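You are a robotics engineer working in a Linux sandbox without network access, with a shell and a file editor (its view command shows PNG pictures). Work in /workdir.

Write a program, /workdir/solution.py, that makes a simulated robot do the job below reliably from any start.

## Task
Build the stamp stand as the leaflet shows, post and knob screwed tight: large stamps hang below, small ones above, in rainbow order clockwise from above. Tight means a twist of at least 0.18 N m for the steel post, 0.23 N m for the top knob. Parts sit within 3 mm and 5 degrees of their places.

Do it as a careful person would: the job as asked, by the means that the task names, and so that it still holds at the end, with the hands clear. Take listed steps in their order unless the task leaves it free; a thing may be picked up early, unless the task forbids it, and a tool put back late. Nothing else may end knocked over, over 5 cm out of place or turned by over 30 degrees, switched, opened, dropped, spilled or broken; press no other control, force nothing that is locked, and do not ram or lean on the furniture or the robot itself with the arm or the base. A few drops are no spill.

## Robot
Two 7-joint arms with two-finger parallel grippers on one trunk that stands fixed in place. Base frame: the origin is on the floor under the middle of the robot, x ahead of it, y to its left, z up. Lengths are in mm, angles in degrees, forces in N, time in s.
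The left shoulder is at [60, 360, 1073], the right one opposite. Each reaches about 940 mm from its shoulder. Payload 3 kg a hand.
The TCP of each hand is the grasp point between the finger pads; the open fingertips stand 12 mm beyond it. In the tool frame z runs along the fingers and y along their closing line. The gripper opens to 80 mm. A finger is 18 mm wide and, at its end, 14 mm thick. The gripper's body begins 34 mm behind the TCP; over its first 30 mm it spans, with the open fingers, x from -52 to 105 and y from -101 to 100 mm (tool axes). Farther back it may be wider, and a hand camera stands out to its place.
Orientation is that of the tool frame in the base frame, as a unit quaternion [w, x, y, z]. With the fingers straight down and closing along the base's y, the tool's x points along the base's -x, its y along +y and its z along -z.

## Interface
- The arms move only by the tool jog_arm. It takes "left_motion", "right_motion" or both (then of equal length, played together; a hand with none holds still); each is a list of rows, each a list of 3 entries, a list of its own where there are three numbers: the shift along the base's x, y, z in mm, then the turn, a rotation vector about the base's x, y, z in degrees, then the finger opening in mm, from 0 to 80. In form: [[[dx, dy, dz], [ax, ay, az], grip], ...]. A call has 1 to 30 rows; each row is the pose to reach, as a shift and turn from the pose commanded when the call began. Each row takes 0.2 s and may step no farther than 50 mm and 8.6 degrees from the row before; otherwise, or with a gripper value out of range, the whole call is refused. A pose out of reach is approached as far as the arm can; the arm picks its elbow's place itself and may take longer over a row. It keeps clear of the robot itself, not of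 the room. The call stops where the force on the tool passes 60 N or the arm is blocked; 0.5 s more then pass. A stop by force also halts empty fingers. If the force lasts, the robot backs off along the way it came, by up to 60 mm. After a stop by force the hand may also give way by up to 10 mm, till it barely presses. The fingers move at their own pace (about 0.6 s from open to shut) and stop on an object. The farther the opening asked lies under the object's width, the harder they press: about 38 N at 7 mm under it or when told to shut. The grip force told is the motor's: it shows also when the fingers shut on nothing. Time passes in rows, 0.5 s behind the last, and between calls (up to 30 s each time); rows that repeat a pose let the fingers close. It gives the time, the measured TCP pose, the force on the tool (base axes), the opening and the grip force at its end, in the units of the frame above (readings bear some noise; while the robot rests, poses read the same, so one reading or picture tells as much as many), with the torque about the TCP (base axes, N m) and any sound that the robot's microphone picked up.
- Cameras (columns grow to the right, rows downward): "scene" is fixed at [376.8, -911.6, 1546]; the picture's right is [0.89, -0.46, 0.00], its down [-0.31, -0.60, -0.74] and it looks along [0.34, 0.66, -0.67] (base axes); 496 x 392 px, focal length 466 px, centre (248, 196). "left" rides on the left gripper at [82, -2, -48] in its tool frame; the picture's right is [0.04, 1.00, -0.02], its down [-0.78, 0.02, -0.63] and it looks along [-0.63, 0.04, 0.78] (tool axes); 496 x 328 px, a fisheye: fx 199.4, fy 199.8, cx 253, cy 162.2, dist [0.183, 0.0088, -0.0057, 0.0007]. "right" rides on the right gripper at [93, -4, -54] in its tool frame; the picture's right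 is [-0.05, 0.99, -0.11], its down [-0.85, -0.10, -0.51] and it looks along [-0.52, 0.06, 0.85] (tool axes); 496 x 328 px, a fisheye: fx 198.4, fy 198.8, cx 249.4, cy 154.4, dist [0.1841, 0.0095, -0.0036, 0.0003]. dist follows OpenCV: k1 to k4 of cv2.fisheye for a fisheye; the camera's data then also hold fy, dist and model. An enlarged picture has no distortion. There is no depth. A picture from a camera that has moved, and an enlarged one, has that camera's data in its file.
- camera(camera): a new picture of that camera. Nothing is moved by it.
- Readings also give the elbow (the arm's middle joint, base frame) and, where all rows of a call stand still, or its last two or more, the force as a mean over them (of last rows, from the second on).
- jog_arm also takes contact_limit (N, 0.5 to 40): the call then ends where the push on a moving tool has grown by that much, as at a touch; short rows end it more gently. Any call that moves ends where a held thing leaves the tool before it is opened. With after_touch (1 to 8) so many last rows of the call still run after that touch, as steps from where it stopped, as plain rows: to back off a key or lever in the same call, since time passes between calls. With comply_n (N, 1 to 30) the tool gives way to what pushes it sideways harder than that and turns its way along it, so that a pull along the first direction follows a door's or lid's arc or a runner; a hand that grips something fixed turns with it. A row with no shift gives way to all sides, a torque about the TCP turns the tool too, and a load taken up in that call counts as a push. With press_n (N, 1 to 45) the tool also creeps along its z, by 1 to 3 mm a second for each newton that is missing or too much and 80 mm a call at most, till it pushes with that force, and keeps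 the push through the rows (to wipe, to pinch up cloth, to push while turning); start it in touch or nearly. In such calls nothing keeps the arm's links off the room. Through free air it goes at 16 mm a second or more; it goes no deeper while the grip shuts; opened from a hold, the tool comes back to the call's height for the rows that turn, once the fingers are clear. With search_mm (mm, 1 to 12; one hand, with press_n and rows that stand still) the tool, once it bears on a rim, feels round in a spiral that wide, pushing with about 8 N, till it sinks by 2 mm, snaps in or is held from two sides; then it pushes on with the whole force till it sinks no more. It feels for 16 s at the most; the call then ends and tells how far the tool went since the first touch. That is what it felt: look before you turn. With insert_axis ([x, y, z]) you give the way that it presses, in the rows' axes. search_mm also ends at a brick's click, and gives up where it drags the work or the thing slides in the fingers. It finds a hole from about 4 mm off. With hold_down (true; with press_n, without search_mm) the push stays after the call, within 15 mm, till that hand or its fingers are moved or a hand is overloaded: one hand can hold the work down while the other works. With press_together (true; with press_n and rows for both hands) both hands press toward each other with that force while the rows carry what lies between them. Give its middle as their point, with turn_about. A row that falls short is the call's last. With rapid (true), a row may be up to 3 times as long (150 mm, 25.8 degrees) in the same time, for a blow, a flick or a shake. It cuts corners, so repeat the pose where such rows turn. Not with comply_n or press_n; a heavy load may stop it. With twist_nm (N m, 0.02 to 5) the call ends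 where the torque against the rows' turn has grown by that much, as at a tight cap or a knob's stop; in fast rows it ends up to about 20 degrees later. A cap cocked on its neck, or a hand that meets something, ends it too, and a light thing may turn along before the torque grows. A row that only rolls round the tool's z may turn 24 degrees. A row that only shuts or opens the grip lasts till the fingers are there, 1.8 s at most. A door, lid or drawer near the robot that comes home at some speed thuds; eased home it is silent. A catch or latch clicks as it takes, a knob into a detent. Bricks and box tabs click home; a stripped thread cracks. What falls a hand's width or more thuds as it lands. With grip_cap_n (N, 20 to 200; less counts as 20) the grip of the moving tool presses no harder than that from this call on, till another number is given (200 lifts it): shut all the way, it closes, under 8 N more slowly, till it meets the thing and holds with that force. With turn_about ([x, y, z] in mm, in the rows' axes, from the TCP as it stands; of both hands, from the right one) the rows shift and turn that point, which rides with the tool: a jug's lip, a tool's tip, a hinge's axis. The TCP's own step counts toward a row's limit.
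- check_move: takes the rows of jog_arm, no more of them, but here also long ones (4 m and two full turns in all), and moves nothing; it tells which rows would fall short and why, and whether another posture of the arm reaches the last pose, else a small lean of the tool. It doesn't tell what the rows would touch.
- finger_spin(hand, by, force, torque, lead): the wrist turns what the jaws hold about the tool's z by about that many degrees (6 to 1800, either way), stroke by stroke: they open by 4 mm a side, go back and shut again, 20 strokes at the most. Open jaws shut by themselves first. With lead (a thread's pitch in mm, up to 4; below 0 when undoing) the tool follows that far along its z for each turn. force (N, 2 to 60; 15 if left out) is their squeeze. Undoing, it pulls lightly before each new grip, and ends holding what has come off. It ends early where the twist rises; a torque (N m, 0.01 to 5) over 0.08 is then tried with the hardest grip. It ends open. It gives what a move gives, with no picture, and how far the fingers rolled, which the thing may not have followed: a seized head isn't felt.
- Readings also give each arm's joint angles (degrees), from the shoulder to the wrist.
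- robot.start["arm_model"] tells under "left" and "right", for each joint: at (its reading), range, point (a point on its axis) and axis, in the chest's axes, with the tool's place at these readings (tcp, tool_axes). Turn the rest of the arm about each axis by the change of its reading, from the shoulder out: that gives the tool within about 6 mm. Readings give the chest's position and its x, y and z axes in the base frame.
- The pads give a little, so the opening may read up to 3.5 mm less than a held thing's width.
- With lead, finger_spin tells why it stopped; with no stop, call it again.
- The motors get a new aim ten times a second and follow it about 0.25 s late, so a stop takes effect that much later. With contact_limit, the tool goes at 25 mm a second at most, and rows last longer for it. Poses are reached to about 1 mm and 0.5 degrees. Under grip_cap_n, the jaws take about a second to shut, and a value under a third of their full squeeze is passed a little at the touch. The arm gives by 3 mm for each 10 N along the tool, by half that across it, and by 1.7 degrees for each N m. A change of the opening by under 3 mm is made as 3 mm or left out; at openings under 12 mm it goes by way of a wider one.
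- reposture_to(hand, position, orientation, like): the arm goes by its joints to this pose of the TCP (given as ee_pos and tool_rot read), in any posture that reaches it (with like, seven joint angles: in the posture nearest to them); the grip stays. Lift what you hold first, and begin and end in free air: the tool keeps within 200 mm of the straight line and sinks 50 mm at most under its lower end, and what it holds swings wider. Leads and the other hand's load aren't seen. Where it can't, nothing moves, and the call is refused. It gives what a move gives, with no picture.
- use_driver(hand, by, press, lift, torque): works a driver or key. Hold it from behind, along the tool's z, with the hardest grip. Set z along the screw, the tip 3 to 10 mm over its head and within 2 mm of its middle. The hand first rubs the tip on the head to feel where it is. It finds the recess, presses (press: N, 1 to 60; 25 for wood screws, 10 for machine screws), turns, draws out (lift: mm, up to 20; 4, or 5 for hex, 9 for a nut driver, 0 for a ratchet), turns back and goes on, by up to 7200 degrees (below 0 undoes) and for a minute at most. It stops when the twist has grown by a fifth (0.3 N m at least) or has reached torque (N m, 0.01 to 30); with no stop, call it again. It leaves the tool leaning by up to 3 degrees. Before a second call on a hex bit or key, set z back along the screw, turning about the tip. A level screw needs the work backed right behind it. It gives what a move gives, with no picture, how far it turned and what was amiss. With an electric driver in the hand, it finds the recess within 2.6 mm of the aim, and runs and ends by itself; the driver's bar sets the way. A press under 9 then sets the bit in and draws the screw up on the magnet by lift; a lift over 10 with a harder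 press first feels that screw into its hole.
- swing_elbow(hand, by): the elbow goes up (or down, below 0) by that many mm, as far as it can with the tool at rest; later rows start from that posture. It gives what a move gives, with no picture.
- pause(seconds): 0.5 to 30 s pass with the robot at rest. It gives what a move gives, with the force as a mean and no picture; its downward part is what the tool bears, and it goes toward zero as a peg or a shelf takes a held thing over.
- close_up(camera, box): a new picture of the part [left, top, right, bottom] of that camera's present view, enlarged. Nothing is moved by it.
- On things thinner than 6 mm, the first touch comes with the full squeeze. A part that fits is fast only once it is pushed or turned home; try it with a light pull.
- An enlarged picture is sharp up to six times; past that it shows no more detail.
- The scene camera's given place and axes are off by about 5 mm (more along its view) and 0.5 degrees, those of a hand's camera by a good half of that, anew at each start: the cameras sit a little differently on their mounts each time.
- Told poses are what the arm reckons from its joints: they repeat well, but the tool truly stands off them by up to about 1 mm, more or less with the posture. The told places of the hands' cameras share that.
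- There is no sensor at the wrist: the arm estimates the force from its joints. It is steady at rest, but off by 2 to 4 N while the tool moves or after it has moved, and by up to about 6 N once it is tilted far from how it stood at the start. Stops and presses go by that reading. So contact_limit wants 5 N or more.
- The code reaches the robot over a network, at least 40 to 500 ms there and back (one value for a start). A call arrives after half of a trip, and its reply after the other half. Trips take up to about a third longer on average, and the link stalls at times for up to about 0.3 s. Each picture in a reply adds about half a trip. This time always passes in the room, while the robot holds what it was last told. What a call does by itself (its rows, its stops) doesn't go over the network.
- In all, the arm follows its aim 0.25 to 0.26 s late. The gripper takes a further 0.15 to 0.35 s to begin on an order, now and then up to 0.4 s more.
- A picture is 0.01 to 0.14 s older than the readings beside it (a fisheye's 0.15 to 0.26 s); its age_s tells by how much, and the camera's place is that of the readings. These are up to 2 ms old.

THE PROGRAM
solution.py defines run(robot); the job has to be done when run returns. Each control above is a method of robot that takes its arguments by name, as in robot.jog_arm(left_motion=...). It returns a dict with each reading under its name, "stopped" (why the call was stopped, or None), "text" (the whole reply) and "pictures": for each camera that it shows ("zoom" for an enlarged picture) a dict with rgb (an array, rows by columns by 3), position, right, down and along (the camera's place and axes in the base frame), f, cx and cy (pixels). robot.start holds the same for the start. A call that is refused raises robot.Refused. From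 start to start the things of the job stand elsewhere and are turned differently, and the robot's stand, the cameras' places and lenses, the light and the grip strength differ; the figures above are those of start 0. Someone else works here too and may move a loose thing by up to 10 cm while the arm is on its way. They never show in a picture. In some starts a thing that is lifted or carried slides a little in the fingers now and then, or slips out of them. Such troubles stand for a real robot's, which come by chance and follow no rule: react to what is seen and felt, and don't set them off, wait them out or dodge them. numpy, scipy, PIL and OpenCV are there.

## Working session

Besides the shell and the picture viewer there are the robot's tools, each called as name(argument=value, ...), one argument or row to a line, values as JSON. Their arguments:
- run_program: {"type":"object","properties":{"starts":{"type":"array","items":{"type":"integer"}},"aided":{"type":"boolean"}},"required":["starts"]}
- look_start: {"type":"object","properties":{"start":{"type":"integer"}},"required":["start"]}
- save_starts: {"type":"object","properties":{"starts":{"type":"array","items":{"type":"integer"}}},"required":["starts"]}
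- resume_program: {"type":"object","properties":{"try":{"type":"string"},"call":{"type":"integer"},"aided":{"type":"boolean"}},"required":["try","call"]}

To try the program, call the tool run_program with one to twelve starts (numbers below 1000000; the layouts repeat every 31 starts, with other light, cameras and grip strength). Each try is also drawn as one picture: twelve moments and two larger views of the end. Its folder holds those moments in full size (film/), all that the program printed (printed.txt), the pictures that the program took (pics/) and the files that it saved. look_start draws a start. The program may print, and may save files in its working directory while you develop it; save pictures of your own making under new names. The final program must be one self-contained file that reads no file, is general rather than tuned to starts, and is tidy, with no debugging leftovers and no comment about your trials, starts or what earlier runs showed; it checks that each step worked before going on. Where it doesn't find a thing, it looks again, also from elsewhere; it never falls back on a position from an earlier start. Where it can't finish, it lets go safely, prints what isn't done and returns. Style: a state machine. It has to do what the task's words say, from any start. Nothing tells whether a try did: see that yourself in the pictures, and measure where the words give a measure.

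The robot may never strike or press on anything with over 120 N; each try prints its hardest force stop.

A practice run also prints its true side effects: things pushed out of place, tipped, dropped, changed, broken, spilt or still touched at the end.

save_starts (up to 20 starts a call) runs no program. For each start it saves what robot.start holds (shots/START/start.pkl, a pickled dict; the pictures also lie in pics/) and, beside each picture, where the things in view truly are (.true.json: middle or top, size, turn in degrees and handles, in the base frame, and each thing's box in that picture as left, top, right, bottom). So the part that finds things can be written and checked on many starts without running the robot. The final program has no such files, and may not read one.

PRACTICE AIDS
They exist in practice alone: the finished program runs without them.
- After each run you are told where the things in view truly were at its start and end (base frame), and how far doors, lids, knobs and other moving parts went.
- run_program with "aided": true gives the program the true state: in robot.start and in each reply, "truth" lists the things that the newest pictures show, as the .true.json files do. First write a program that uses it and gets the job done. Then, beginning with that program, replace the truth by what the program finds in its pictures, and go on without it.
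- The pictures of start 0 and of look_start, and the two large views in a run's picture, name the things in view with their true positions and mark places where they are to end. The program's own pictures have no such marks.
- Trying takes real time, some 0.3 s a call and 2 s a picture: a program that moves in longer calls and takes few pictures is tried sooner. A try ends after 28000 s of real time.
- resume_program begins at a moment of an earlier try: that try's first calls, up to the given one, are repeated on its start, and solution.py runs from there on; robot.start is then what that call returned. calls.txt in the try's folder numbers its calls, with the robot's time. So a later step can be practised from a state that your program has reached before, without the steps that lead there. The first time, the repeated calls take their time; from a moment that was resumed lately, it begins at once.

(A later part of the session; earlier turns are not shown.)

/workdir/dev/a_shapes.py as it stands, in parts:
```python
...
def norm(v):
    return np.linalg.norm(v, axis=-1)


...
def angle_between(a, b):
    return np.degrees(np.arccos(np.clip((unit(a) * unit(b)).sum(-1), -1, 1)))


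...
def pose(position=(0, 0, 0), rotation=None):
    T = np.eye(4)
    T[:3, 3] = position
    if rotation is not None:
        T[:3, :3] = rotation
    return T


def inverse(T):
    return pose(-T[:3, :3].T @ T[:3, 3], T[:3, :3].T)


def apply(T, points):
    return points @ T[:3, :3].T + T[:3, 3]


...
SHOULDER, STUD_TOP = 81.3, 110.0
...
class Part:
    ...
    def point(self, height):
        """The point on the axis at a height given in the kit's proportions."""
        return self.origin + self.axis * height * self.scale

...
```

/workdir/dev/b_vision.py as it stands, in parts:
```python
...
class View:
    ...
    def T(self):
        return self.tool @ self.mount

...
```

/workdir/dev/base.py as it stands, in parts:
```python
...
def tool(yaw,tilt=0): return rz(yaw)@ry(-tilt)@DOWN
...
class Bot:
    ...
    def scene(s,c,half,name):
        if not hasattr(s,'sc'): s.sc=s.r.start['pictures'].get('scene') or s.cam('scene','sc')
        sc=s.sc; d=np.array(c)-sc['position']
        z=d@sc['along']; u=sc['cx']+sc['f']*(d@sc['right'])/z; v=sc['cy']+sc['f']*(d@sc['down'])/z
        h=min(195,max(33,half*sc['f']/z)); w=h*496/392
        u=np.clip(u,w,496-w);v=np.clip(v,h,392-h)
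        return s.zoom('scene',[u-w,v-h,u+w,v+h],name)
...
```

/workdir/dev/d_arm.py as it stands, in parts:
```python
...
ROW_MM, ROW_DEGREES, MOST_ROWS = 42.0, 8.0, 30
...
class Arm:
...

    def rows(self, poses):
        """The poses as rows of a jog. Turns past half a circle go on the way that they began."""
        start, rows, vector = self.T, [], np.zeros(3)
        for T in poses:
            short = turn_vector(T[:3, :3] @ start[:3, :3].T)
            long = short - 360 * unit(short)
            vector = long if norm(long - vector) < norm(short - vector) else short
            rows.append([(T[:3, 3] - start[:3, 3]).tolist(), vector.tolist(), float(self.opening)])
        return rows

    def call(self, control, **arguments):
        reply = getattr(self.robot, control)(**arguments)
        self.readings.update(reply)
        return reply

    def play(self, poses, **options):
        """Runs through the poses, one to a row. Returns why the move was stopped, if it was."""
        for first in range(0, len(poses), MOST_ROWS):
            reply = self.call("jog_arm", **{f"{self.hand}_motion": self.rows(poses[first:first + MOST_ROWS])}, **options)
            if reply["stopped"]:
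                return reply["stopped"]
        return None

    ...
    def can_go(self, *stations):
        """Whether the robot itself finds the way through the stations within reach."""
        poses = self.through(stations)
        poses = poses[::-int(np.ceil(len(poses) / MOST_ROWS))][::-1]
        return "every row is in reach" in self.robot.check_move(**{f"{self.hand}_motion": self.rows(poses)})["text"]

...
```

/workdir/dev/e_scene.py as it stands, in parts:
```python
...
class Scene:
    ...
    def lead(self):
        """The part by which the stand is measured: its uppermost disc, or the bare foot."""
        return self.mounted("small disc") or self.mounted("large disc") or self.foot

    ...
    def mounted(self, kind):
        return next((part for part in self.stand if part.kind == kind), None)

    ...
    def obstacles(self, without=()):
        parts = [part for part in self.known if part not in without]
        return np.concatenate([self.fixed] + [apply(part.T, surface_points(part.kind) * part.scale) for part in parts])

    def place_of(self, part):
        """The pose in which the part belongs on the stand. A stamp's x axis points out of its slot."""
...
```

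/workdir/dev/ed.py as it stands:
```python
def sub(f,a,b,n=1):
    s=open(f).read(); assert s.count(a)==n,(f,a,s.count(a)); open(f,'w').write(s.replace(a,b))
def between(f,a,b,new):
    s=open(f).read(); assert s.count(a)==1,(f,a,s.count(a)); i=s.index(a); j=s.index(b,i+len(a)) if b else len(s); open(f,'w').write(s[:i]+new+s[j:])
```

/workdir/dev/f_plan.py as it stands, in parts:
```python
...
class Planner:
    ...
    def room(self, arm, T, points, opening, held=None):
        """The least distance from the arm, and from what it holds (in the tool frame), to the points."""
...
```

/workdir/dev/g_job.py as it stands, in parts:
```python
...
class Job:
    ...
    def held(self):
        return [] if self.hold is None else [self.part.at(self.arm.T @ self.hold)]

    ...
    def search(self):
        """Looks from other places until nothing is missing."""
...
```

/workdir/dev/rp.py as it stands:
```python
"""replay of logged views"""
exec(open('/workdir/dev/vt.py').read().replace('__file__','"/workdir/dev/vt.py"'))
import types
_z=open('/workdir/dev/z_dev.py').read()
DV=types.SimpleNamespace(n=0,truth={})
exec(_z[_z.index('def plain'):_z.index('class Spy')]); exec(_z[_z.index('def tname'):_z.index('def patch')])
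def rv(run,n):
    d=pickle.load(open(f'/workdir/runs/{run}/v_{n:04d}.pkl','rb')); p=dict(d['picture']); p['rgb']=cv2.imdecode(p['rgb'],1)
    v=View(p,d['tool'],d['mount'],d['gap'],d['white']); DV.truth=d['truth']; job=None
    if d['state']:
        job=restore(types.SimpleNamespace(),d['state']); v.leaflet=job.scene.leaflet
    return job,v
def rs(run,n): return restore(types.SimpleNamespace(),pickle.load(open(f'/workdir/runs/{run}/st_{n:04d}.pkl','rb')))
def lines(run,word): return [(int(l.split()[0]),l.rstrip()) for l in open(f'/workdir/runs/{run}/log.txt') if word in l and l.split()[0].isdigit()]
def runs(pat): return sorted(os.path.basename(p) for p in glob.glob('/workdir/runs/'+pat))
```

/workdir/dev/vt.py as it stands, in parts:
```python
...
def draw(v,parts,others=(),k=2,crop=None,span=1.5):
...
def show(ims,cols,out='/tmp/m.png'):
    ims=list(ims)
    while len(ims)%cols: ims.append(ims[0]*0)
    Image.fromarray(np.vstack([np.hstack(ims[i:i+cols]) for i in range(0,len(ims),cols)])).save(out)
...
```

```bash
cd /workdir/dev; W=150 ./lg 013_start0 382 548 | grep -v 'CHOOSE\|RECOVER\|DELIVER\|RUN_DOWN\|way \[\| hold \|FETCH\|HANG\|CHECK\| ! ' | sed 's/{twist_nm: //;s/\[(st,\[[^]]*\]/f/;s/(la,\[[^]]*\]/L/;s/(st,\[[^]]*\]/p/;s/(sm,\[[^]]*\]/S/' | head -60
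```

```text
 382 700 SCREW knob right
 384 703 stroke [92. 12. 6.] 0.4} -> 92 False f,-164),L,-130),p,62),S,170)
 390 718 stroke [270. 12. 6.] 0.4} -> 269 False f,-164),L,-130),p,62),S,17
 396 734 stroke [269. 12. 6.] 0.4} -> 269 False f,-164),L,-130),p,62),S,17
 402 750 stroke [270. 12. 6.] 0.4} -> 270 False f,-164),L,-130),p,62),S,17
 411 783 stroke [270. 3. 6.] 0.33} -> 270 False f,-165),L,-131),p,61),S,16
 420 822 stroke [270. 3. 6.] 0.33} -> 270 False f,-164),L,-130),p,63),S,-1
 429 856 stroke [269. 3. 6.] 0.33} -> 269 False f,-164),L,-130),p,63),S,-1
 438 891 stroke [270. 3. 6.] 0.33} -> 270 False f,-164),L,-130),p,63),S,-1
 444 908 stroke [270. 3. 6.] 0.33} -> 78 True f,-164),L,-130),p,62),S,-140
 444 908 TIGHTEN knob right
 450 917 stroke [30. 2. 6.] 0.33} -> 1 True f,-164),L,-130),p,62),S,-139)]
 452 922 REMEASURE knob right
 456 927 stand small disc True 0.92 el 0.74 moved [-4.1 -2. -0.1] 0.1 err [-1.2 -0.5 -0.6] tilt 0 yaw -139.0 dyaw 0.7
 456 927 lower -10.4 err [-2.2 0.2 -1.1] tilt 0 yaw -130.0 dyaw 2.1
 456 927 plan turn 0 (small orange stamp,right,0,2,(0)) cpu 0.2
 470 954 stand foot True 1.00 el 0.84 moved [ 2.9 2.8 -0.7] -0.0 err [ 0.5 1.5 -1.3] tilt 0 yaw -164.0
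 476 966 stand small disc True 0.91 el 0.72 moved [-2. -1.6 0.5] 0.0 err [-0.4 0.7 -0.9] tilt 0 yaw -139.0 dyaw 0.7
 476 966 placed small orange stamp True 0.86 off [-1.1 -1. 0. ] -0.0 TRUE r -0.5 t -1.7 err [ 0.5 -0.4 -0.9] tilt 0 yaw 11.0
 476 966 plan turn 0 (small red stamp,right,0,4,(0.1)) cpu 0.3
 490 989 stand foot True 1.00 el 0.85 moved [0. 0. 0.] 0.0 err [-1.5 -0.1 -0.7] tilt 0 yaw -164.0
 496 1001 stand small disc True 0.99 el 0.73 moved [-0.2 0.3 -0.6] -0.1 err [-0.6 0.9 -1.5] tilt 0 yaw -139.0 dyaw 0.6
 496 1001 placed small red stamp True 0.87 off [-0.6 -0.5 0. ] 0.0 TRUE r -1.4 t -0.5 err [-0.4 0. -1.4] tilt 0 yaw -158.0
 496 1001 plan turn 0 (small purple stamp,right,0,-5,(0.1)) cpu 0.3
 510 1027 stand large disc False 0.57 el 0.75 moved [0. 0. 0.] 0.0 err [-1.5 1.6 -1.6] tilt 0 yaw -130.0 dyaw 2.0
 510 1027 stand foot True 0.93 el 0.84 moved [0. 0. 0.] 0.0 err [-1.7 0.2 -0.9] tilt 0 yaw -164.0
 516 1039 placed small purple stamp True 0.89 off [-0.8 -0.5 0. ] 0.0 TRUE r -1.4 t +1.0 err [-0.9 -0.2 -1.4] tilt 0 yaw 63.0
 516 1039 plan turn 0 (small green stamp,right,0,0,(0)) cpu 0.3
 530 1065 stand small disc True 0.98 el 0.99 moved [ 1.2 -2. -1.1] -0.2 err [ 0.6 -1. -2.7] tilt 0 yaw -139.0 dyaw 0.5
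 536 1078 stand small disc True 0.68 el 0.96 moved [ 0.4 1.5 -4.6] 0.0 err [ 1. 0.4 -7.5] tilt 0 yaw -139.0 dyaw 0.5
 536 1078 placed small green stamp True 0.67 off [ 2.3 -1.8 0. ] -0.0 TRUE r -0.1 t -1.1 err [ 2.1 2.7 -5.3] tilt 0 yaw 26.0
 536 1078 ADJUST small red stamp right
 540 1083 stand small disc False 0.20 el 0.62 moved [0. 0. 0.] 0.0 err [ 1. 0.4 -7.5] tilt 0 yaw -139.0 dyaw 0.5
 540 1083 stand small disc False 0.25 el 0.62 moved [0. 0. 0.] 5.7 err [ 1. 0.4 -7.5] tilt 0 yaw -139.0 dyaw 0.5
 540 1083 stand small disc False 0.20 el 0.62 moved [ -25.1 -442.5 0. ] -2.9 err [ 1. 0.4 -7.5] tilt 0 yaw -139.0 dyaw 0.5
 540 1083 stand small disc False 0.22 el 0.62 moved [-12.5 -56.6 0. ] 0.0 err [ 1. 0.4 -7.5] tilt 0 yaw -139.0 dyaw 0.5
 540 1083 stand small disc False 0.21 el 0.62 moved [-139. -297. 0.] 10.0 err [ 1. 0.4 -7.5] tilt 0 yaw -139.0 dyaw 0.5
 540 1083 stand small disc False 0.11 el 0.62 moved [ 56.4 -105.2 0. ] 175.7 err [ 1. 0.4 -7.5] tilt 0 yaw -139.0 dyaw 0.5
 540 1083 stand small disc False 0.14 el 0.62 moved [-86.9 -55.3 0. ] 12.9 err [ 1. 0.4 -7.5] tilt 0 yaw -139.0 dyaw 0.5
 540 1083 stand small disc False 0.17 el 0.62 moved [68.9 -5.5 0. ] 138.6 err [ 1. 0.4 -7.5] tilt 0 yaw -139.0 dyaw 0.5
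 542 1085 stand small disc False 0.18 el 0.62 moved [0. 0. 0.] 5.7 err [ 1. 0.4 -7.5] tilt 0 yaw -139.0 dyaw 0.5
 542 1085 stand small disc False 0.19 el 0.62 moved [-18.8 -62.9 0. ] -40.0 err [ 1. 0.4 -7.5] tilt 0 yaw -139.0 dyaw 0.5
 542 1085 stand small disc False 0.22 el 0.62 moved [ 6.5 57.3 0. ] -82.9 err [ 1. 0.4 -7.5] tilt 0 yaw -139.0 dyaw 0.5
 542 1085 stand small disc False 0.16 el 0.62 moved [ -69.4 -157.8 0. ] 5.7 err [ 1. 0.4 -7.5] tilt 0 yaw -139.0 dyaw 0.5
 542 1085 stand small disc False 0.07 el 0.62 moved [ 56.4 -111.4 0. ] -62.9 err [ 1. 0.4 -7.5] tilt 0 yaw -139.0 dyaw 0.5
 542 1085 stand small disc False 0.21 el 0.62 moved [-86.9 -55.3 0. ] 12.9 err [ 1. 0.4 -7.5] tilt 0 yaw -139.0 dyaw 0.5
 542 1085 stand small disc False 0.22 el 0.62 moved [12.8 13.2 0. ] 55.7 err [ 1. 0.4 -7.5] tilt 0 yaw -139.0 dyaw 0.5
 542 1085 TROUBLE Trouble(things have moved near the small red stamp)
 544 1088 stand small disc False 0.16 el 0.62 moved [0. 0. 0.] 5.7 err [ 1. 0.4 -7.5] tilt 0 yaw -139.0 dyaw 0.5
 544 1088 stand small disc False 0.31 el 0.62 moved [-18.8 -62.9 0. ] -40.0 err [ 1. 0.4 -7.5] tilt 0 yaw -139.0 dyaw 0.5
 544 1088 stand small disc False 0.17 el 0.62 moved [ 6.5 57.3 0. ] -82.9 err [ 1. 0.4 -7.5] tilt 0 yaw -139.0 dyaw 0.5
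 544 1088 stand small disc False 0.24 el 0.62 moved [ -88.4 -233.7 0. ] -20.0 err [ 1. 0.4 -7.5] tilt 0 yaw -139.0 dyaw 0.5
 544 1088 stand small disc False 0.10 el 0.62 moved [ 56.4 -111.4 0. ] -62.9 err [ 1. 0.4 -7.5] tilt 0 yaw -139.0 dyaw 0.5
 544 1088 stand small disc False 0.19 el 0.62 moved [-86.9 -55.3 0. ] 12.9 err [ 1. 0.4 -7.5] tilt 0 yaw -139.0 dyaw 0.5
 544 1088 stand small disc False 0.32 el 0.62 moved [ -99.4 -248.5 0. ] 7.2 err [ 1. 0.4 -7.5] tilt 0 yaw -139.0 dyaw 0.5
 544 1088 SEARCH small red stamp right
 548 1093 stand small disc False 0.17 el 0.59 moved [0. 0. 0.] -1.4 err [ 1. 0.4 -7.5] tilt 0 yaw -139.0 dyaw 0.5
 548 1093 stand small disc False 0.26 el 0.59 moved [12.8 6.7 0. ] -7.2 err [ 1. 0.4 -7.5] tilt 0 yaw -139.0 dyaw 0.5
 548 1093 stand small disc False 0.18 el 0.59 moved [ 12.8 -259. 0. ] 24.3 err [ 1. 0.4 -7.5] tilt 0 yaw -139.0 dyaw 0.5
 548 1093 stand small disc False 0.10 el 0.59 moved [ 44.5 -164.1 0. ] -10.0 err [ 1. 0.4 -7.5] tilt 0 yaw -139.0 dyaw 0.5
```

```bash
cd /workdir/dev; for s in 0 2 3 10 14; do echo "start $s"; awk '/SCREW knob/{f=1} f&&/  stroke/' ../runs/013_start$s/log.txt | sed -e 's/.*-> //' -e "s/\[('st', \[[^]]*\]/f/;s/('la', \[[^]]*\]/L/;s/('st', \[[^]]*\]/p/;s/('sm', \[[^,]*,[^,]*,/S/;s/\.0//g;s/[](),]//g;s/False//" | tr '\n' '|'; echo; done;  W=150 ./lg 013_start0 383 450 a | grep ' r ' | grep twist | cut -d' ' -f2,7,9,11,13 | tr '\n' '|'
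cat > /tmp/a.py <<'E'
exec(open('/workdir/dev/rp.py').read())
ims=[]
for run,n in (('013_start0',378),('013_start0',530),('013_start0',536),('013_start0',540)):
    job,v=rv(run,n); ims.append(cv2.resize(draw(v,[job.scene.lead]+job.held(),job.scene.known),(700,600)))
show(ims,2)
E
python3 /tmp/a.py
```

```text
start 0
92  f -164 L -130 p 62 S 933 170|269  f -164 L -130 p 62 S 933 170|269  f -164 L -130 p 62 S 933 170|270  f -164 L -130 p 62 S 933 170|270  f -165 L -131 p 61 S 933 169|270  f -164 L -130 p 63 S 932 -139|269  f -164 L -130 p 63 S 932 -139|270  f -164 L -130 p 63 S 932 -139|78 True f -164 L -130 p 62 S 932 -140|1 True f -164 L -130 p 62 S 932 -139|
start 2
183  f -120 L 11 p -85 S 951 -169|270  f -120 L 11 p -85 S 951 -169|269  f -120 L 11 p -85 S 951 -169|270  f -120 L 11 p -85 S 951 -169|270  f -120 L 11 p -86 S 951 -169|270  f -120 L 11 p -86 S 951 -169|270  f -120 L 11 p -86 S 951 -169|193 True f -120 L 11 p -88 S 951 -172|1 True f -120 L 11 p -88 S 951 -172|
start 3
183  f -33 L 126 p 85 S 952 6|270  f -33 L 126 p 85 S 952 6|270  f -33 L 126 p 85 S 952 6|270  f -33 L 126 p 85 S 952 6|80 True f -33 L 126 p 85 S 952 6|30  f -33 L 126 p 85 S 952 6|240  f -33 L 126 p 85 S 952 6|270  f -33 L 126 p 85 S 952 6|270  f -33 L 126 p 85 S 952 6|269  f -33 L 126 p 85 S 952 6|270  f -33 L 126 p 85 S 952 6|28 True f -33 L 126 p 85 S 952 6|5 True f -33 L 126 p 85 S 952 6|
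start 10
270  f 163 L 123 p 157 S 928 -177|270  f 163 L 123 p 157 S 928 -177|270  f 163 L 123 p 157 S 928 -177|270  f 163 L 123 p 157 S 928 -177|270  f 163 L 123 p 157 S 928 -177|270  f 163 L 123 p 157 S 928 -177|270  f 163 L 123 p 157 S 928 -177|270  f 163 L 123 p 157 S 928 -177|98 True f 163 L 123 p 157 S 928 -177|2 True f 163 L 123 p 157 S 928 -177|180  f -9 L -49 p -18 S 929 7|
start 14
270  f 173 L 36 p 82 S 931 -24|270  f 173 L 36 p 82 S 931 -24|270  f 173 L 36 p 82 S 931 -24|269  f 173 L 36 p 82 S 931 -24|270  f 173 L 36 p 82 S 931 -24|270  f 173 L 36 p 82 S 931 -24|270  f 173 L 36 p 82 S 931 -24|270  f 173 L 36 p 82 S 931 -25|270  f 173 L 36 p 81 S 931 -25|133 True f 173 L 36 p 81 S 931 -25|1 True f 173 L 36 p 81 S 931 -25|180  f -3 L -141 p -96 S 931 158|
383 (twist_nm,0.4) F Mz gap|389 (twist_nm,0.4) F Mz gap|395 (twist_nm,0.4) F Mz gap|401 (twist_nm,0.4) F Mz gap|407 (twist_nm,0.33) F Mz gap|408 (twist_nm,0.33) F Mz gap|409 (twist_nm,0.33) F Mz gap|410 (twist_nm,0.33) F Mz gap|416 (twist_nm,0.33) F Mz gap|417 (twist_nm,0.33) F Mz gap|418 (twist_nm,0.33) F Mz gap|419 (twist_nm,0.33) F Mz gap|425 (twist_nm,0.33) F Mz gap|426 (twist_nm,0.33) F Mz gap|427 (twist_nm,0.33) F Mz gap|428 (twist_nm,0.33) F Mz gap|434 (twist_nm,0.33) F Mz gap|435 (twist_nm,0.33) F Mz gap|436 (twist_nm,0.33) F Mz gap|437 (twist_nm,0.33) F Mz gap|443 (twist_nm,0.33) F Mz gap|449 (twist_nm,0.33) F Mz gap|
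```

View /tmp/m.png

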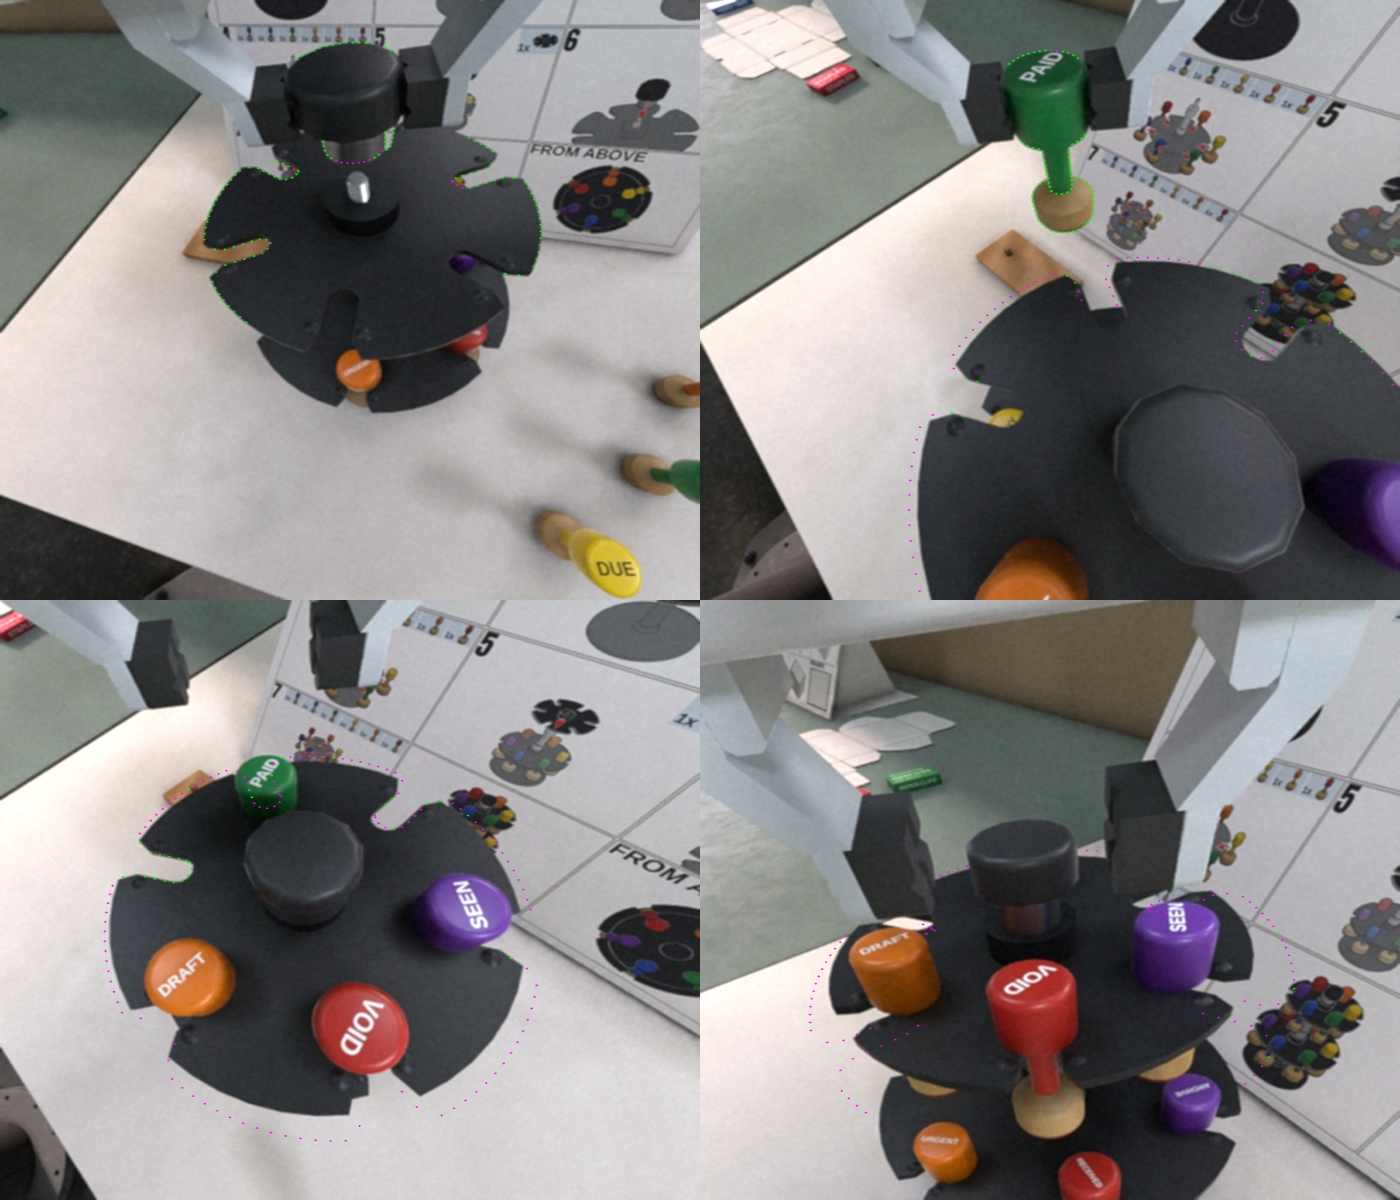

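```bash
cd /workdir/dev; cat > /tmp/a.py <<'E'
exec(open('/workdir/dev/rp.py').read())
for run in runs('013_*'):
    f=sorted(glob.glob(f'/workdir/runs/{run}/st_*.pkl'))[-1]; job=rs(run,int(f[-8:-4])); R=job.scene.lead.T[:3,:3]; print(run[4:],'%.0e'%abs(R@R.T-np.eye(3)).max(),end=' | ')
print(); job=rs('013_start0',382); p=job.part; print(job.scene.place_of(p)[:3,3],p.scale,job.hold[:3,3])
E
python3 /tmp/a.py; W=150 ./lg 013_start0 383 428 a | grep ' r ' | sed 's/ q .*//;s/(twist_nm,//' | cut -d' ' -f2,6-
```

```text
start0 2e-01 | start1 3e-01 | start10 1e-08 | start14 2e-08 | start2 2e-09 | start3 2e-05 | start4 1e-09 | start5 2e-07 | start7 1e-10 | start8 3e-01 | 
[664.82 -45.37 939.14] 0.9503564353647758 [-0.79  0.16 22.28]
383 11 0.4) [662.3,-46.1,968.5] F [1.1,1,3.6] Mz -0.08 gap 28.7 37.2
385 1 [662.3,-46.1,968.5] F [0,0.5,1.8] Mz 0.06 gap 42.8 0.1
386 14 [661.1,-46.3,968.4] F [-0.9,-0.6,1.6] Mz -0.07 gap 42.8 0.0
387 1 [661.2,-45.9,966.7] F [-1.1,1.1,2.3] Mz 0.04 gap 42.8 0.0
388 1 [661.5,-46.7,966.8] F [0,-0.4,1.9] Mz 0.12 gap 28.7 37.7
389 26 0.4) [663.8,-47.5,966.5] F [3,-1,3.5] Mz -0.09 gap 28.7 38.3
391 1 [664.6,-48,966.4] F [0.4,-0.6,3] Mz -0.02 gap 42.7 0.0
392 14 [661.8,-45.7,965.8] F [-1,1.2,2.6] Mz -0.05 gap 42.7 0.0
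393 1 [661.4,-46.7,966.2] F [-0.5,1.1,0.1] Mz 0.03 gap 42.7 0.1
394 1 [661.6,-46.9,966.1] F [-0.7,0.9,0.8] Mz -0.02 gap 28.7 37.9
395 26 0.4) [664,-47.9,965.5] F [4.2,-3.2,2.5] Mz -0.1 gap 28.6 38.3
397 1 [664.8,-48.4,965.6] F [0.1,-0.1,1.1] Mz -0.09 gap 42.7 0.0
398 14 [661.6,-45.9,964.8] F [-1.7,2.4,2.4] Mz 0.09 gap 42.7 0.1
399 1 [661.4,-46.6,965] F [-2.3,0.4,2.3] Mz 0.04 gap 42.7 0.1
400 1 [661.5,-46.7,964.9] F [-2.2,0.2,2.4] Mz 0.06 gap 28.6 38.9
401 26 0.4) [664.4,-48.1,964.5] F [4.4,-1.2,2.9] Mz -0.06 gap 28.6 38.2
403 1 [665.4,-48.2,964] F [-2.2,0.3,2.3] Mz -0.05 gap 42.7 0.2
404 14 [661.8,-46,963.9] F [0.9,0.4,2.8] Mz 0.01 gap 42.7 0.1
405 1 [661.8,-46.1,963.9] F [1.1,-0.8,2.4] Mz 0.06 gap 42.7 0.1
406 1 [661.9,-46.3,963.9] F [0,0.3,2.8] Mz 0.05 gap 28.6 37.7
407 30 0.33) [662.3,-43.9,963.9] F [1.5,4.4,11.8] Mz -0.14 gap 28.6 37.6
408 30 0.33) [665.2,-46,963.7] F [5.8,4.8,22] Mz 0.09 gap 28.6 38.4
409 30 0.33) [664.8,-49,962.9] F [10.2,-0.2,29.7] Mz -0.09 gap 28.6 38.3
410 3 0.33) [663.3,-48.4,963.2] F [10.3,-4.3,28.8] Mz -0.08 gap 28.6 38.2
412 1 [663.6,-48.5,962.8] F [0.7,0.4,1.9] Mz 0.0 gap 42.7 0.0
413 14 [655.2,-46.8,944.2] F [-0.3,-1.1,1.4] Mz -0.07 gap 42.7 0.0
414 1 [661.6,-46.2,962.4] F [-1.4,-1,2.7] Mz -0.08 gap 42.7 0.2
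415 1 [662.2,-47.3,962.9] F [-1.3,-2.1,2.6] Mz -0.11 gap 28.6 37.6
416 30 0.33) [662.8,-44.9,962.5] F [2.9,1.7,11.1] Mz -0.1 gap 28.6 38.1
417 30 0.33) [664.7,-46.1,962.3] F [7.6,2.9,18.3] Mz -0.16 gap 28.6 37.5
418 30 0.33) [663.4,-48,961.8] F [4.1,0.2,29.8] Mz -0.15 gap 28.7 37.7
419 3 0.33) [663.1,-48.1,961.8] F [4.8,1.1,28.8] Mz -0.07 gap 28.7 37.7
421 1 [663.2,-48.1,961.8] F [-2,0.1,1.7] Mz 0.0 gap 42.7 0.0
422 14 [657.4,-48,944.3] F [-1,0.3,2.6] Mz 0.0 gap 42.7 0.0
423 1 [662.2,-46.9,961.7] F [-2.6,-1.2,-0.1] Mz 0.04 gap 42.7 0.1
424 1 [661.9,-46.4,961.7] F [-2,0.6,0.8] Mz 0.01 gap 28.6 38.1
425 30 0.33) [662.1,-45.5,961.7] F [-3.8,2.1,11.6] Mz -0.06 gap 28.6 38.1
426 30 0.33) [663.3,-46,961.2] F [-4,2.5,21.2] Mz -0.14 gap 28.6 37.6
427 30 0.33) [662.8,-47.1,960.9] F [-0.8,-0.9,31.2] Mz -0.06 gap 28.6 38.1
428 3 0.33) [662.8,-47.1,960.9] F [-0.8,-1.4,31.7] Mz -0.03 gap 28.6 38.5
```

```bash
cd /workdir/dev; cat > /tmp/e.py <<'E'
from ed import *
sub('a_shapes.py','    return pose(-T[:3, :3].T @ T[:3, 3], T[:3, :3].T)','    return np.linalg.inv(T)')
sub('d_arm.py','''    def rows(self, poses):
        """The poses as rows of a jog. Turns past half a circle go on the way that they began."""
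        start, rows, vector = self.T, [], np.zeros(3)''','''    def rows(self, start, poses):
        """The poses as rows of a jog. Turns past half a circle go on the way that they began."""
        rows, vector = [], np.zeros(3)''')
sub('d_arm.py','''            reply = self.call("jog_arm", **{f"{self.hand}_motion": self.rows(poses[first:first + MOST_ROWS])}, **options)''',
'''            rows = self.rows(poses[first - 1] if first else self.T, poses[first:first + MOST_ROWS])
            reply = self.call("jog_arm", **{f"{self.hand}_motion": rows}, **options)''')
sub('d_arm.py','self.rows(poses)})','self.rows(self.T, poses)})')
E
python3 -c "exec(open('/tmp/e.py').read())"; W=170 ./lg 013_start7 209 226 a | grep -v 'CHOOSE\|RECOVER\|DELIVER' | tail -9;  W=170 ./lg 013_start7 343 360 a | grep -v 'CHOOSE\|RECOVER\|DELIVER' | tail -9; W=400 ./lg 013_start14 600 611 a| tail -12;  W=400 ./lg 013_start2 195 204 a | tail -9; W=400 ./lg 013_start2 497 503 a | tail -9
```

```text
 219 313 . r 1 [504.5,-208.8,822.7] F [-0.4,-1.7,0.7] Mz 0.18 gap 20.6 50.2 q [-86 -40 116 142 88 31 -67] 
 220 314 . r 5 [503.8,-208.6,862.3] F [-0.1,-1.5,-1.5] Mz 0.16 gap 20.6 50.3 q [-79 -36 107 145 79 32 -61] 
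 220 314 HANG large red stamp right
 222 318 . r 13 [735.6,-168.4,903] F [0.3,-1.7,-0.5] Mz 0.1 gap 20.6 49.8 q [-124 -49 126 94 62 60 -91] 
 224 319 hold large red stamp 0.98 tcp shift [ 0.9 -0.1 0.4] rot [ 0. -1.5 0. ] err [ 0.3 -0. -0.5] tilt 0 yaw 57.0
 224 319 way [array([ 730.5,-158.9,868.9]),array([ 707.6,-118.3,868.9]),array([ 707.6,-118.3,856.9])]
 225 321 ! r 12 (cl 10) [733.7,-164.3,890.9] F [1.4,-1.9,1.1] Mz 0.18 gap 20.6 49.7 q [-124 -50 127 94 62 59 -91] stopped in row 6: force; the 
 225 321 TROUBLE Trouble(the large red stamp met something before its slot)
 226 322 . r 3 [735.3,-168.6,903.3] F [0.9,-2.3,-1.5] Mz 0.11 gap 20.6 49.8 q [-124 -50 126 94 61 60 -91] 
 353 479 . r 1 [784.4,-251.1,821.4] F [0.3,-2,-0.7] Mz 0.19 gap 21.8 50.6 q [-134 -62 130 84 57 52 -32] 
 354 480 . r 5 [784.2,-250.8,861.3] F [0.4,-0.7,-1.5] Mz -0.02 gap 21.8 50.4 q [-132 -59 128 85 55 55 -31] 
 354 480 HANG large purple stamp right
 356 485 . r 18 [741.6,-164.8,901.4] F [-0.5,-1.5,-1.5] Mz 0.04 gap 21.8 50.1 q [-132 -47 137 88 45 61 -96] 
 358 486 hold large purple stamp 0.98 tcp shift [ 0.7 -0.2 0.5] rot [-0. -1.3 -0. ] err [ 0.5 -0.4 -1. ] tilt 0 yaw -7.0
 358 486 way [array([ 735.4,-155.2,867.8]),array([ 710. ,-116.2,867.8]),array([ 710. ,-116.2,855.8])]
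 359 488 ! r 12 (cl 10) [739.1,-160.2,889.6] F [0.2,-1.9,0.3] Mz 0.15 gap 21.8 50.0 q [-131 -48 136 88 46 59 -97] stopped in row 6: force; the 
 359 488 TROUBLE Trouble(the large purple stamp met something before its slot)
 360 489 . r 3 [742,-165.1,902.1] F [-0.7,-2,-1.4] Mz 0.01 gap 21.8 49.9 q [-132 -48 136 87 45 61 -96] 
 606 1130 placed small green stamp True 0.94 off [ 1. -0.1 0. ] 0.0 TRUE r +0.9 t +0.4 err [-0. 0.1 -0.1] tilt 0 yaw 82.0
 606 1130 CHOOSE small green stamp right
 606 1130 INSPECT small green stamp right
 607 1130 CHECK right hand would fall short: row 8,9,10,11,12,13,14,15,16,17,18,19,20,21,22,23,24,25 (row 8: joint 5,6 at its end (1 is at the shoulder); short by 5.0 mm and 4.0 degrees; another posture of the arm reaches the last pose) [79.7,17.2,-32.6,129.9,89.9,-20.1,-53.5]
 607 1130 TROUBLE Trouble(the right arm has no way to the small green stamp)
 607 1130 RECOVER small green stamp right
 609 1132 stand large disc True 0.97 el 0.58 moved [0. 0. 0.] 0.0 err [ 0.6 0. -0.3] tilt 0 yaw -141.0 dyaw 1.5
 609 1132 CHOOSE small green stamp right
 609 1132 INSPECT small green stamp right
 610 1132 CHECK right hand would fall short: row 8,9,10,11,12,13,14,15,16,17,18,19,20,21,22,23,24,25 (row 8: joint 5,6 at its end (1 is at the shoulder); short by 5.0 mm and 4.0 degrees; another posture of the arm reaches the last pose) [79.7,17.2,-32.6,129.9,89.9,-20.1,-53.5]
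 610 1132 TROUBLE Trouble(the right arm has no way to the small green stamp)
 610 1132 RECOVER small green stamp right
 201 314 . r 5 [589,-338.5,863.7] F [-0.1,0,0.2] Mz 0.02 gap 23.8 66.1 q [ 8 22 -6 120 3 53 0] 
 201 314 DELIVER large red stamp right
 201 314 HANG large red stamp right
 201 314 TROUBLE Trouble(the right arm has no way to the large red stamp)
 201 314 RECOVER large red stamp right
 203 315 hold large red stamp 1.00 tcp shift [ 0.1 -0. 0.4] rot [-0. -0.6 0. ] err [ 0.3 0.3 -0.1] tilt 0 yaw 63.0
 203 315 CHOOSE large red stamp right
 203 315 DELIVER large red stamp right
 203 315 SET_DOWN large red stamp right
 501 839 HANG small green stamp right
 501 839 TROUBLE Trouble(the right arm has no way to the small green stamp)
 501 839 RECOVER small green stamp right
 503 840 hold small green stamp 0.87 tcp shift [0.8 0.3 0.2] rot [ 0. -1.4 -0. ] err [-0.2 0.4 0.8] tilt 0 yaw -7.0
 503 840 CHOOSE small green stamp right
 503 840 DELIVER small green stamp right
 503 840 HANG small green stamp right
 503 840 TROUBLE Trouble(the right arm has no way to the small green stamp)
 503 840 RECOVER small green stamp right
```

```bash
cd /workdir/dev; cat > /tmp/a.py <<'E'
exec(open('/workdir/dev/rp.py').read())
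ims=[]
def near(run,n): return max(int(f[-8:-4]) for f in glob.glob(f'/workdir/runs/{run}/v_*.pkl') if int(f[-8:-4])<=n)
for run,n in (('013_start7',224),('013_start7',358),('013_start4',296),('013_start4',327)):
    job,v=rv(run,near(run,n)); ims.append(cv2.resize(draw(v,job.scene.known+job.held(),job.scene.known),(700,600)))
show(ims,2)
job=rs('013_start5',432); sc=job.scene; k=[p for p in sc.loose if p.kind=='knob'][0]; print(k.origin,k.axis,sorted((round(norm((p.origin-k.origin)[:2])),str(p)) for p in sc.known)[:6],apply(inverse(sc.leaflet),k.origin),sc.block)
E
python3 /tmp/a.py; echo "def near(run,n): return max(int(f[-8:-4]) for f in glob.glob(f'/workdir/runs/{run}/v_*.pkl') if int(f[-8:-4])<=n)" >> rp.py
```

```text
[771.88  41.7  759.6 ] [0. 0. 1.] [(0, 'knob'), (99, 'large green stamp'), (110, 'large yellow stamp'), (122, 'small green stamp'), (154, 'large disc'), (154, 'small disc')] [-49.36 117.01  -3.15] [742.15 167.99 772.13]
```

View /tmp/m.png

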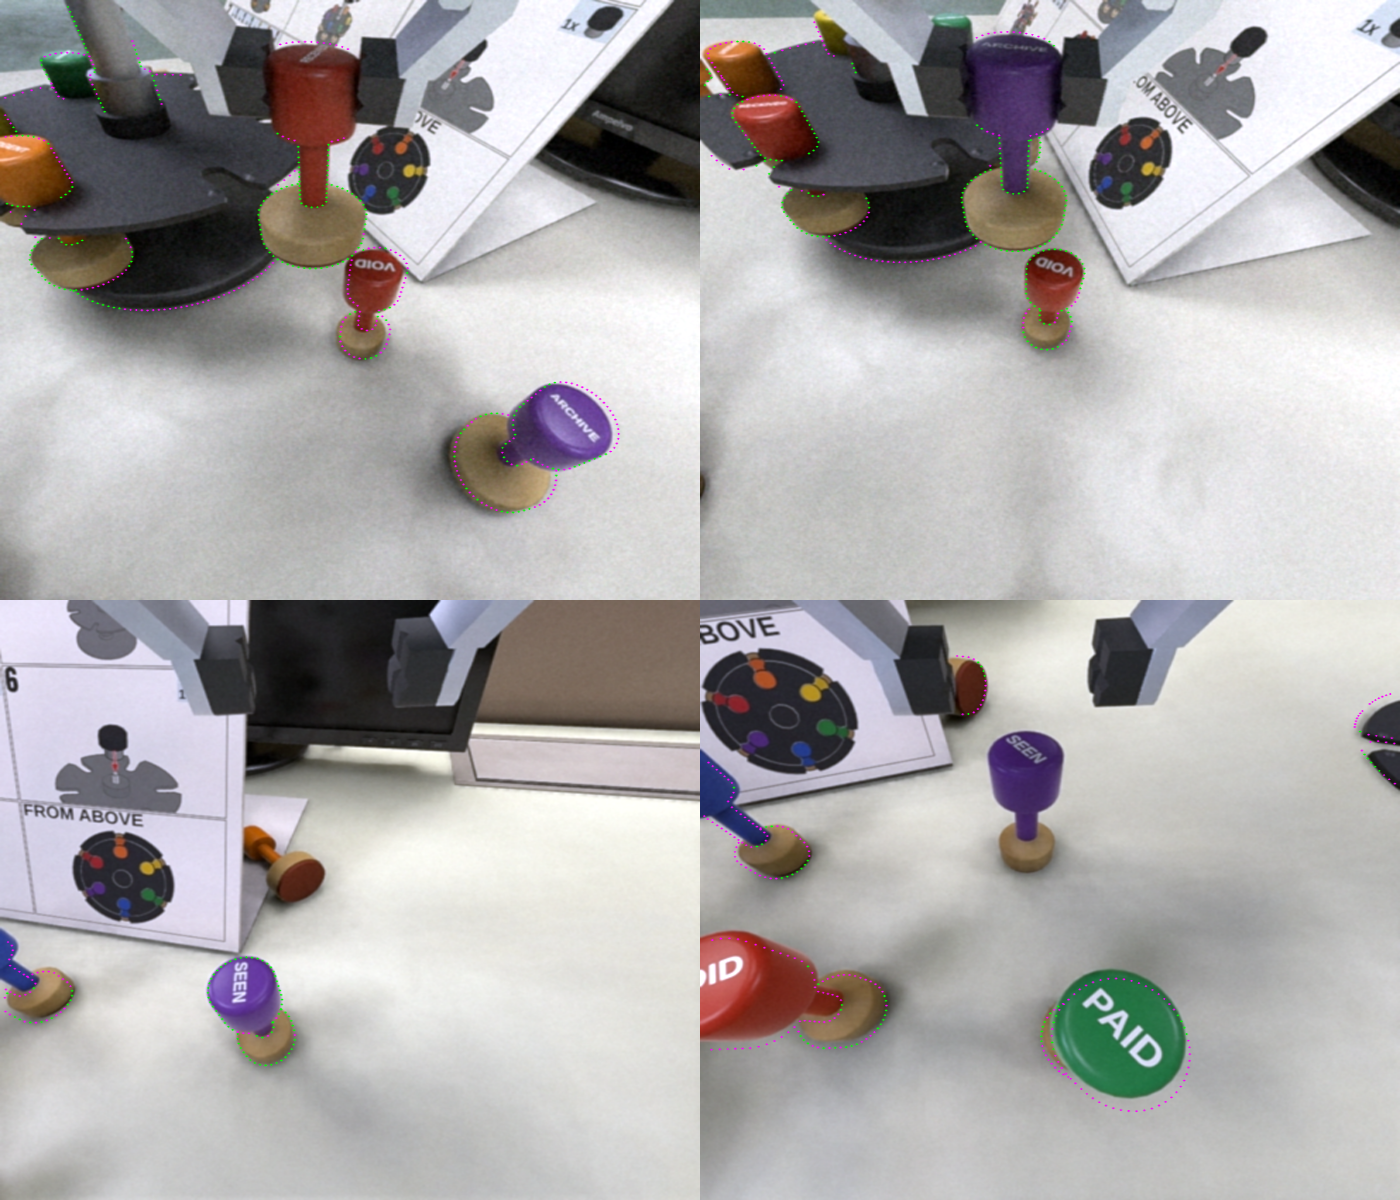

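```bash
cd /workdir/dev; cat > /tmp/a.py <<'E'
exec(open('/workdir/dev/rp.py').read())
import re
run='013_start7'
for n,l in lines(run,'before its slot'):
    job,v=rv(run,near(run,n)); l=[x for k,x in lines(run,'    !') if k==n][0]; p=np.array(eval(re.search(r'\[[^]]*\]',l).group()))
    T=pose(p,v.tool[:3,:3]); tip=job.scene.mounted('post').point(STUD_TOP); f=apply(inverse(T),job.scene.fixed); 
    print(n,apply(inverse(T),tip),'tilt %.0f'%angle_between(T[:3,2],-Z),'room fixed %.1f all %.1f'%(job.planner.room(job.arm,T,job.scene.fixed,22),job.planner.room(job.arm,T,job.scene.obstacles(),22)))
E
python3 /tmp/a.py;  W=170 ./lg 013_start4 278 300 a | grep -v 'CHOOSE\|RECOVER\|DELIVER' | sed 's/ q \[[^]]*\]//'
```

```text
225 [-87.24  82.62 -43.73] tilt 15 room fixed 30.0 all 30.0
233 [-120.41   22.52  -35.46] tilt 15 room fixed 30.0 all 30.0
259 [-97.65  64.66 -51.85] tilt 8 room fixed 30.0 all 30.0
267 [-97.51  64.26 -52.26] tilt 7 room fixed 30.0 all 30.0
293 [-84.03  83.46 -53.42] tilt 8 room fixed 30.0 all 30.0
359 [-96.89  65.99 -52.55] tilt 8 room fixed 30.0 all 30.0
367 [-95.28  65.59 -54.73] tilt 7 room fixed 30.0 all 30.0
393 [-87.81  82.19 -43.16] tilt 15 room fixed 30.0 all 30.0
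401 [-102.59   65.19  -40.84] tilt 14 room fixed 30.0 all 30.0
427 [-97.64  66.66 -51.32] tilt 8 room fixed 30.0 all 30.0
435 [-96.35  65.37 -52.84] tilt 7 room fixed 30.0 all 30.0
461 [-95.99  65.63 -52.79] tilt 8 room fixed 30.0 all 30.0
469 [-95.95  65.   -54.03] tilt 7 room fixed 30.0 all 30.0
536 [-119.71   45.88   43.16] tilt 54 room fixed 30.0 all 14.2
544 [-119.04   45.03   48.78] tilt 56 room fixed 30.0 all 10.6
592 [-97.36  64.63 -52.13] tilt 8 room fixed 30.0 all 30.0
600 [-95.75  64.58 -53.34] tilt 8 room fixed 30.0 all 30.0
 278 402 . r 3 [443.3,-205.8,953.4] F [-0.7,-1.5,0.5] Mz 0.13 gap 36.8 0.1 
 280 403 stand large disc True 0.95 el 0.72 moved [ 1.2 -1.8 0. ] -0.2 err [ 0.3 -0.2 -0.9] tilt 0 yaw -28.0 dyaw 0.1
 280 403 plan turn 0 (large orange stamp,right,15,22,(1.2)) cpu 0.0
 280 403 FETCH large orange stamp right
 282 407 . r 13 [648.2,-467.6,874.8] F [0.4,-0.3,-0.2] Mz 0.05 gap 36.8 0.1 
 285 410 . r 8 (cl 10) [657.4,-465.1,840.5] F [-1.4,0.6,-1.7] Mz 0.09 gap 36.8 0.1 
 288 413 . r 5 (cl 10) [663.1,-463.7,816.8] F [-0.8,-0.2,0.1] Mz 0.22 gap 36.8 0.0 
 289 414 . r 1 [663.1,-463.8,816.8] F [-0.7,-0.2,0.1] Mz 0.22 gap 24.2 54.7 
 290 416 . r 5 [662.5,-464.1,857.6] F [-1.7,1.5,-1.1] Mz -0.09 gap 24.0 54.7 
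 290 416 HANG large orange stamp right
 292 417 ! r 14 [647,-452.5,930.1] F [0.8,-1.1,-2.2] Mz 0.21 gap 0.0 42.9 stopped in row 5: the held thing left the tool
 292 417 TROUBLE Trouble("the right arm didnt arrive (stopped in row 5: the held thing left the tool
 292 417 LOST large orange stamp 0.89 [ 646.6 -452.7 861.6] [0. 0. 1.] err [-74.2 -57.6 133.5] tilt 94 yaw -42.0
 293 418 . r 1 [647.2,-452.6,930.1] F [0.9,-1.4,-2] Mz 0.21 gap 36.0 0.1 
 295 419 placed large orange stamp False 0.00 off [ 93.9 234.1 76.3] 0.0 TRUE r +217.3 t +74.1 err [-74.2 -57.6 133.5] tilt 94 yaw -42.0
 295 419 FOUND large orange stamp 0.83 [ 697.5 -423.2 769.1] [ 0.7 0.7 -0.1] err [ 1.5 -0. -1.5] tilt 94 yaw -42.0
 295 419 plan turn 0 None cpu 0.0
 295 419 FETCH small purple stamp right
 297 422 . r 6 [599,-430.7,875.4] F [0.2,-1.2,-1.5] Mz 0.13 gap 36.0 0.1 
 300 425 . r 8 (cl 10) [598.3,-430.7,838.6] F [-1.1,-0.2,-1.5] Mz 0.09 gap 36.0 0.1 
```

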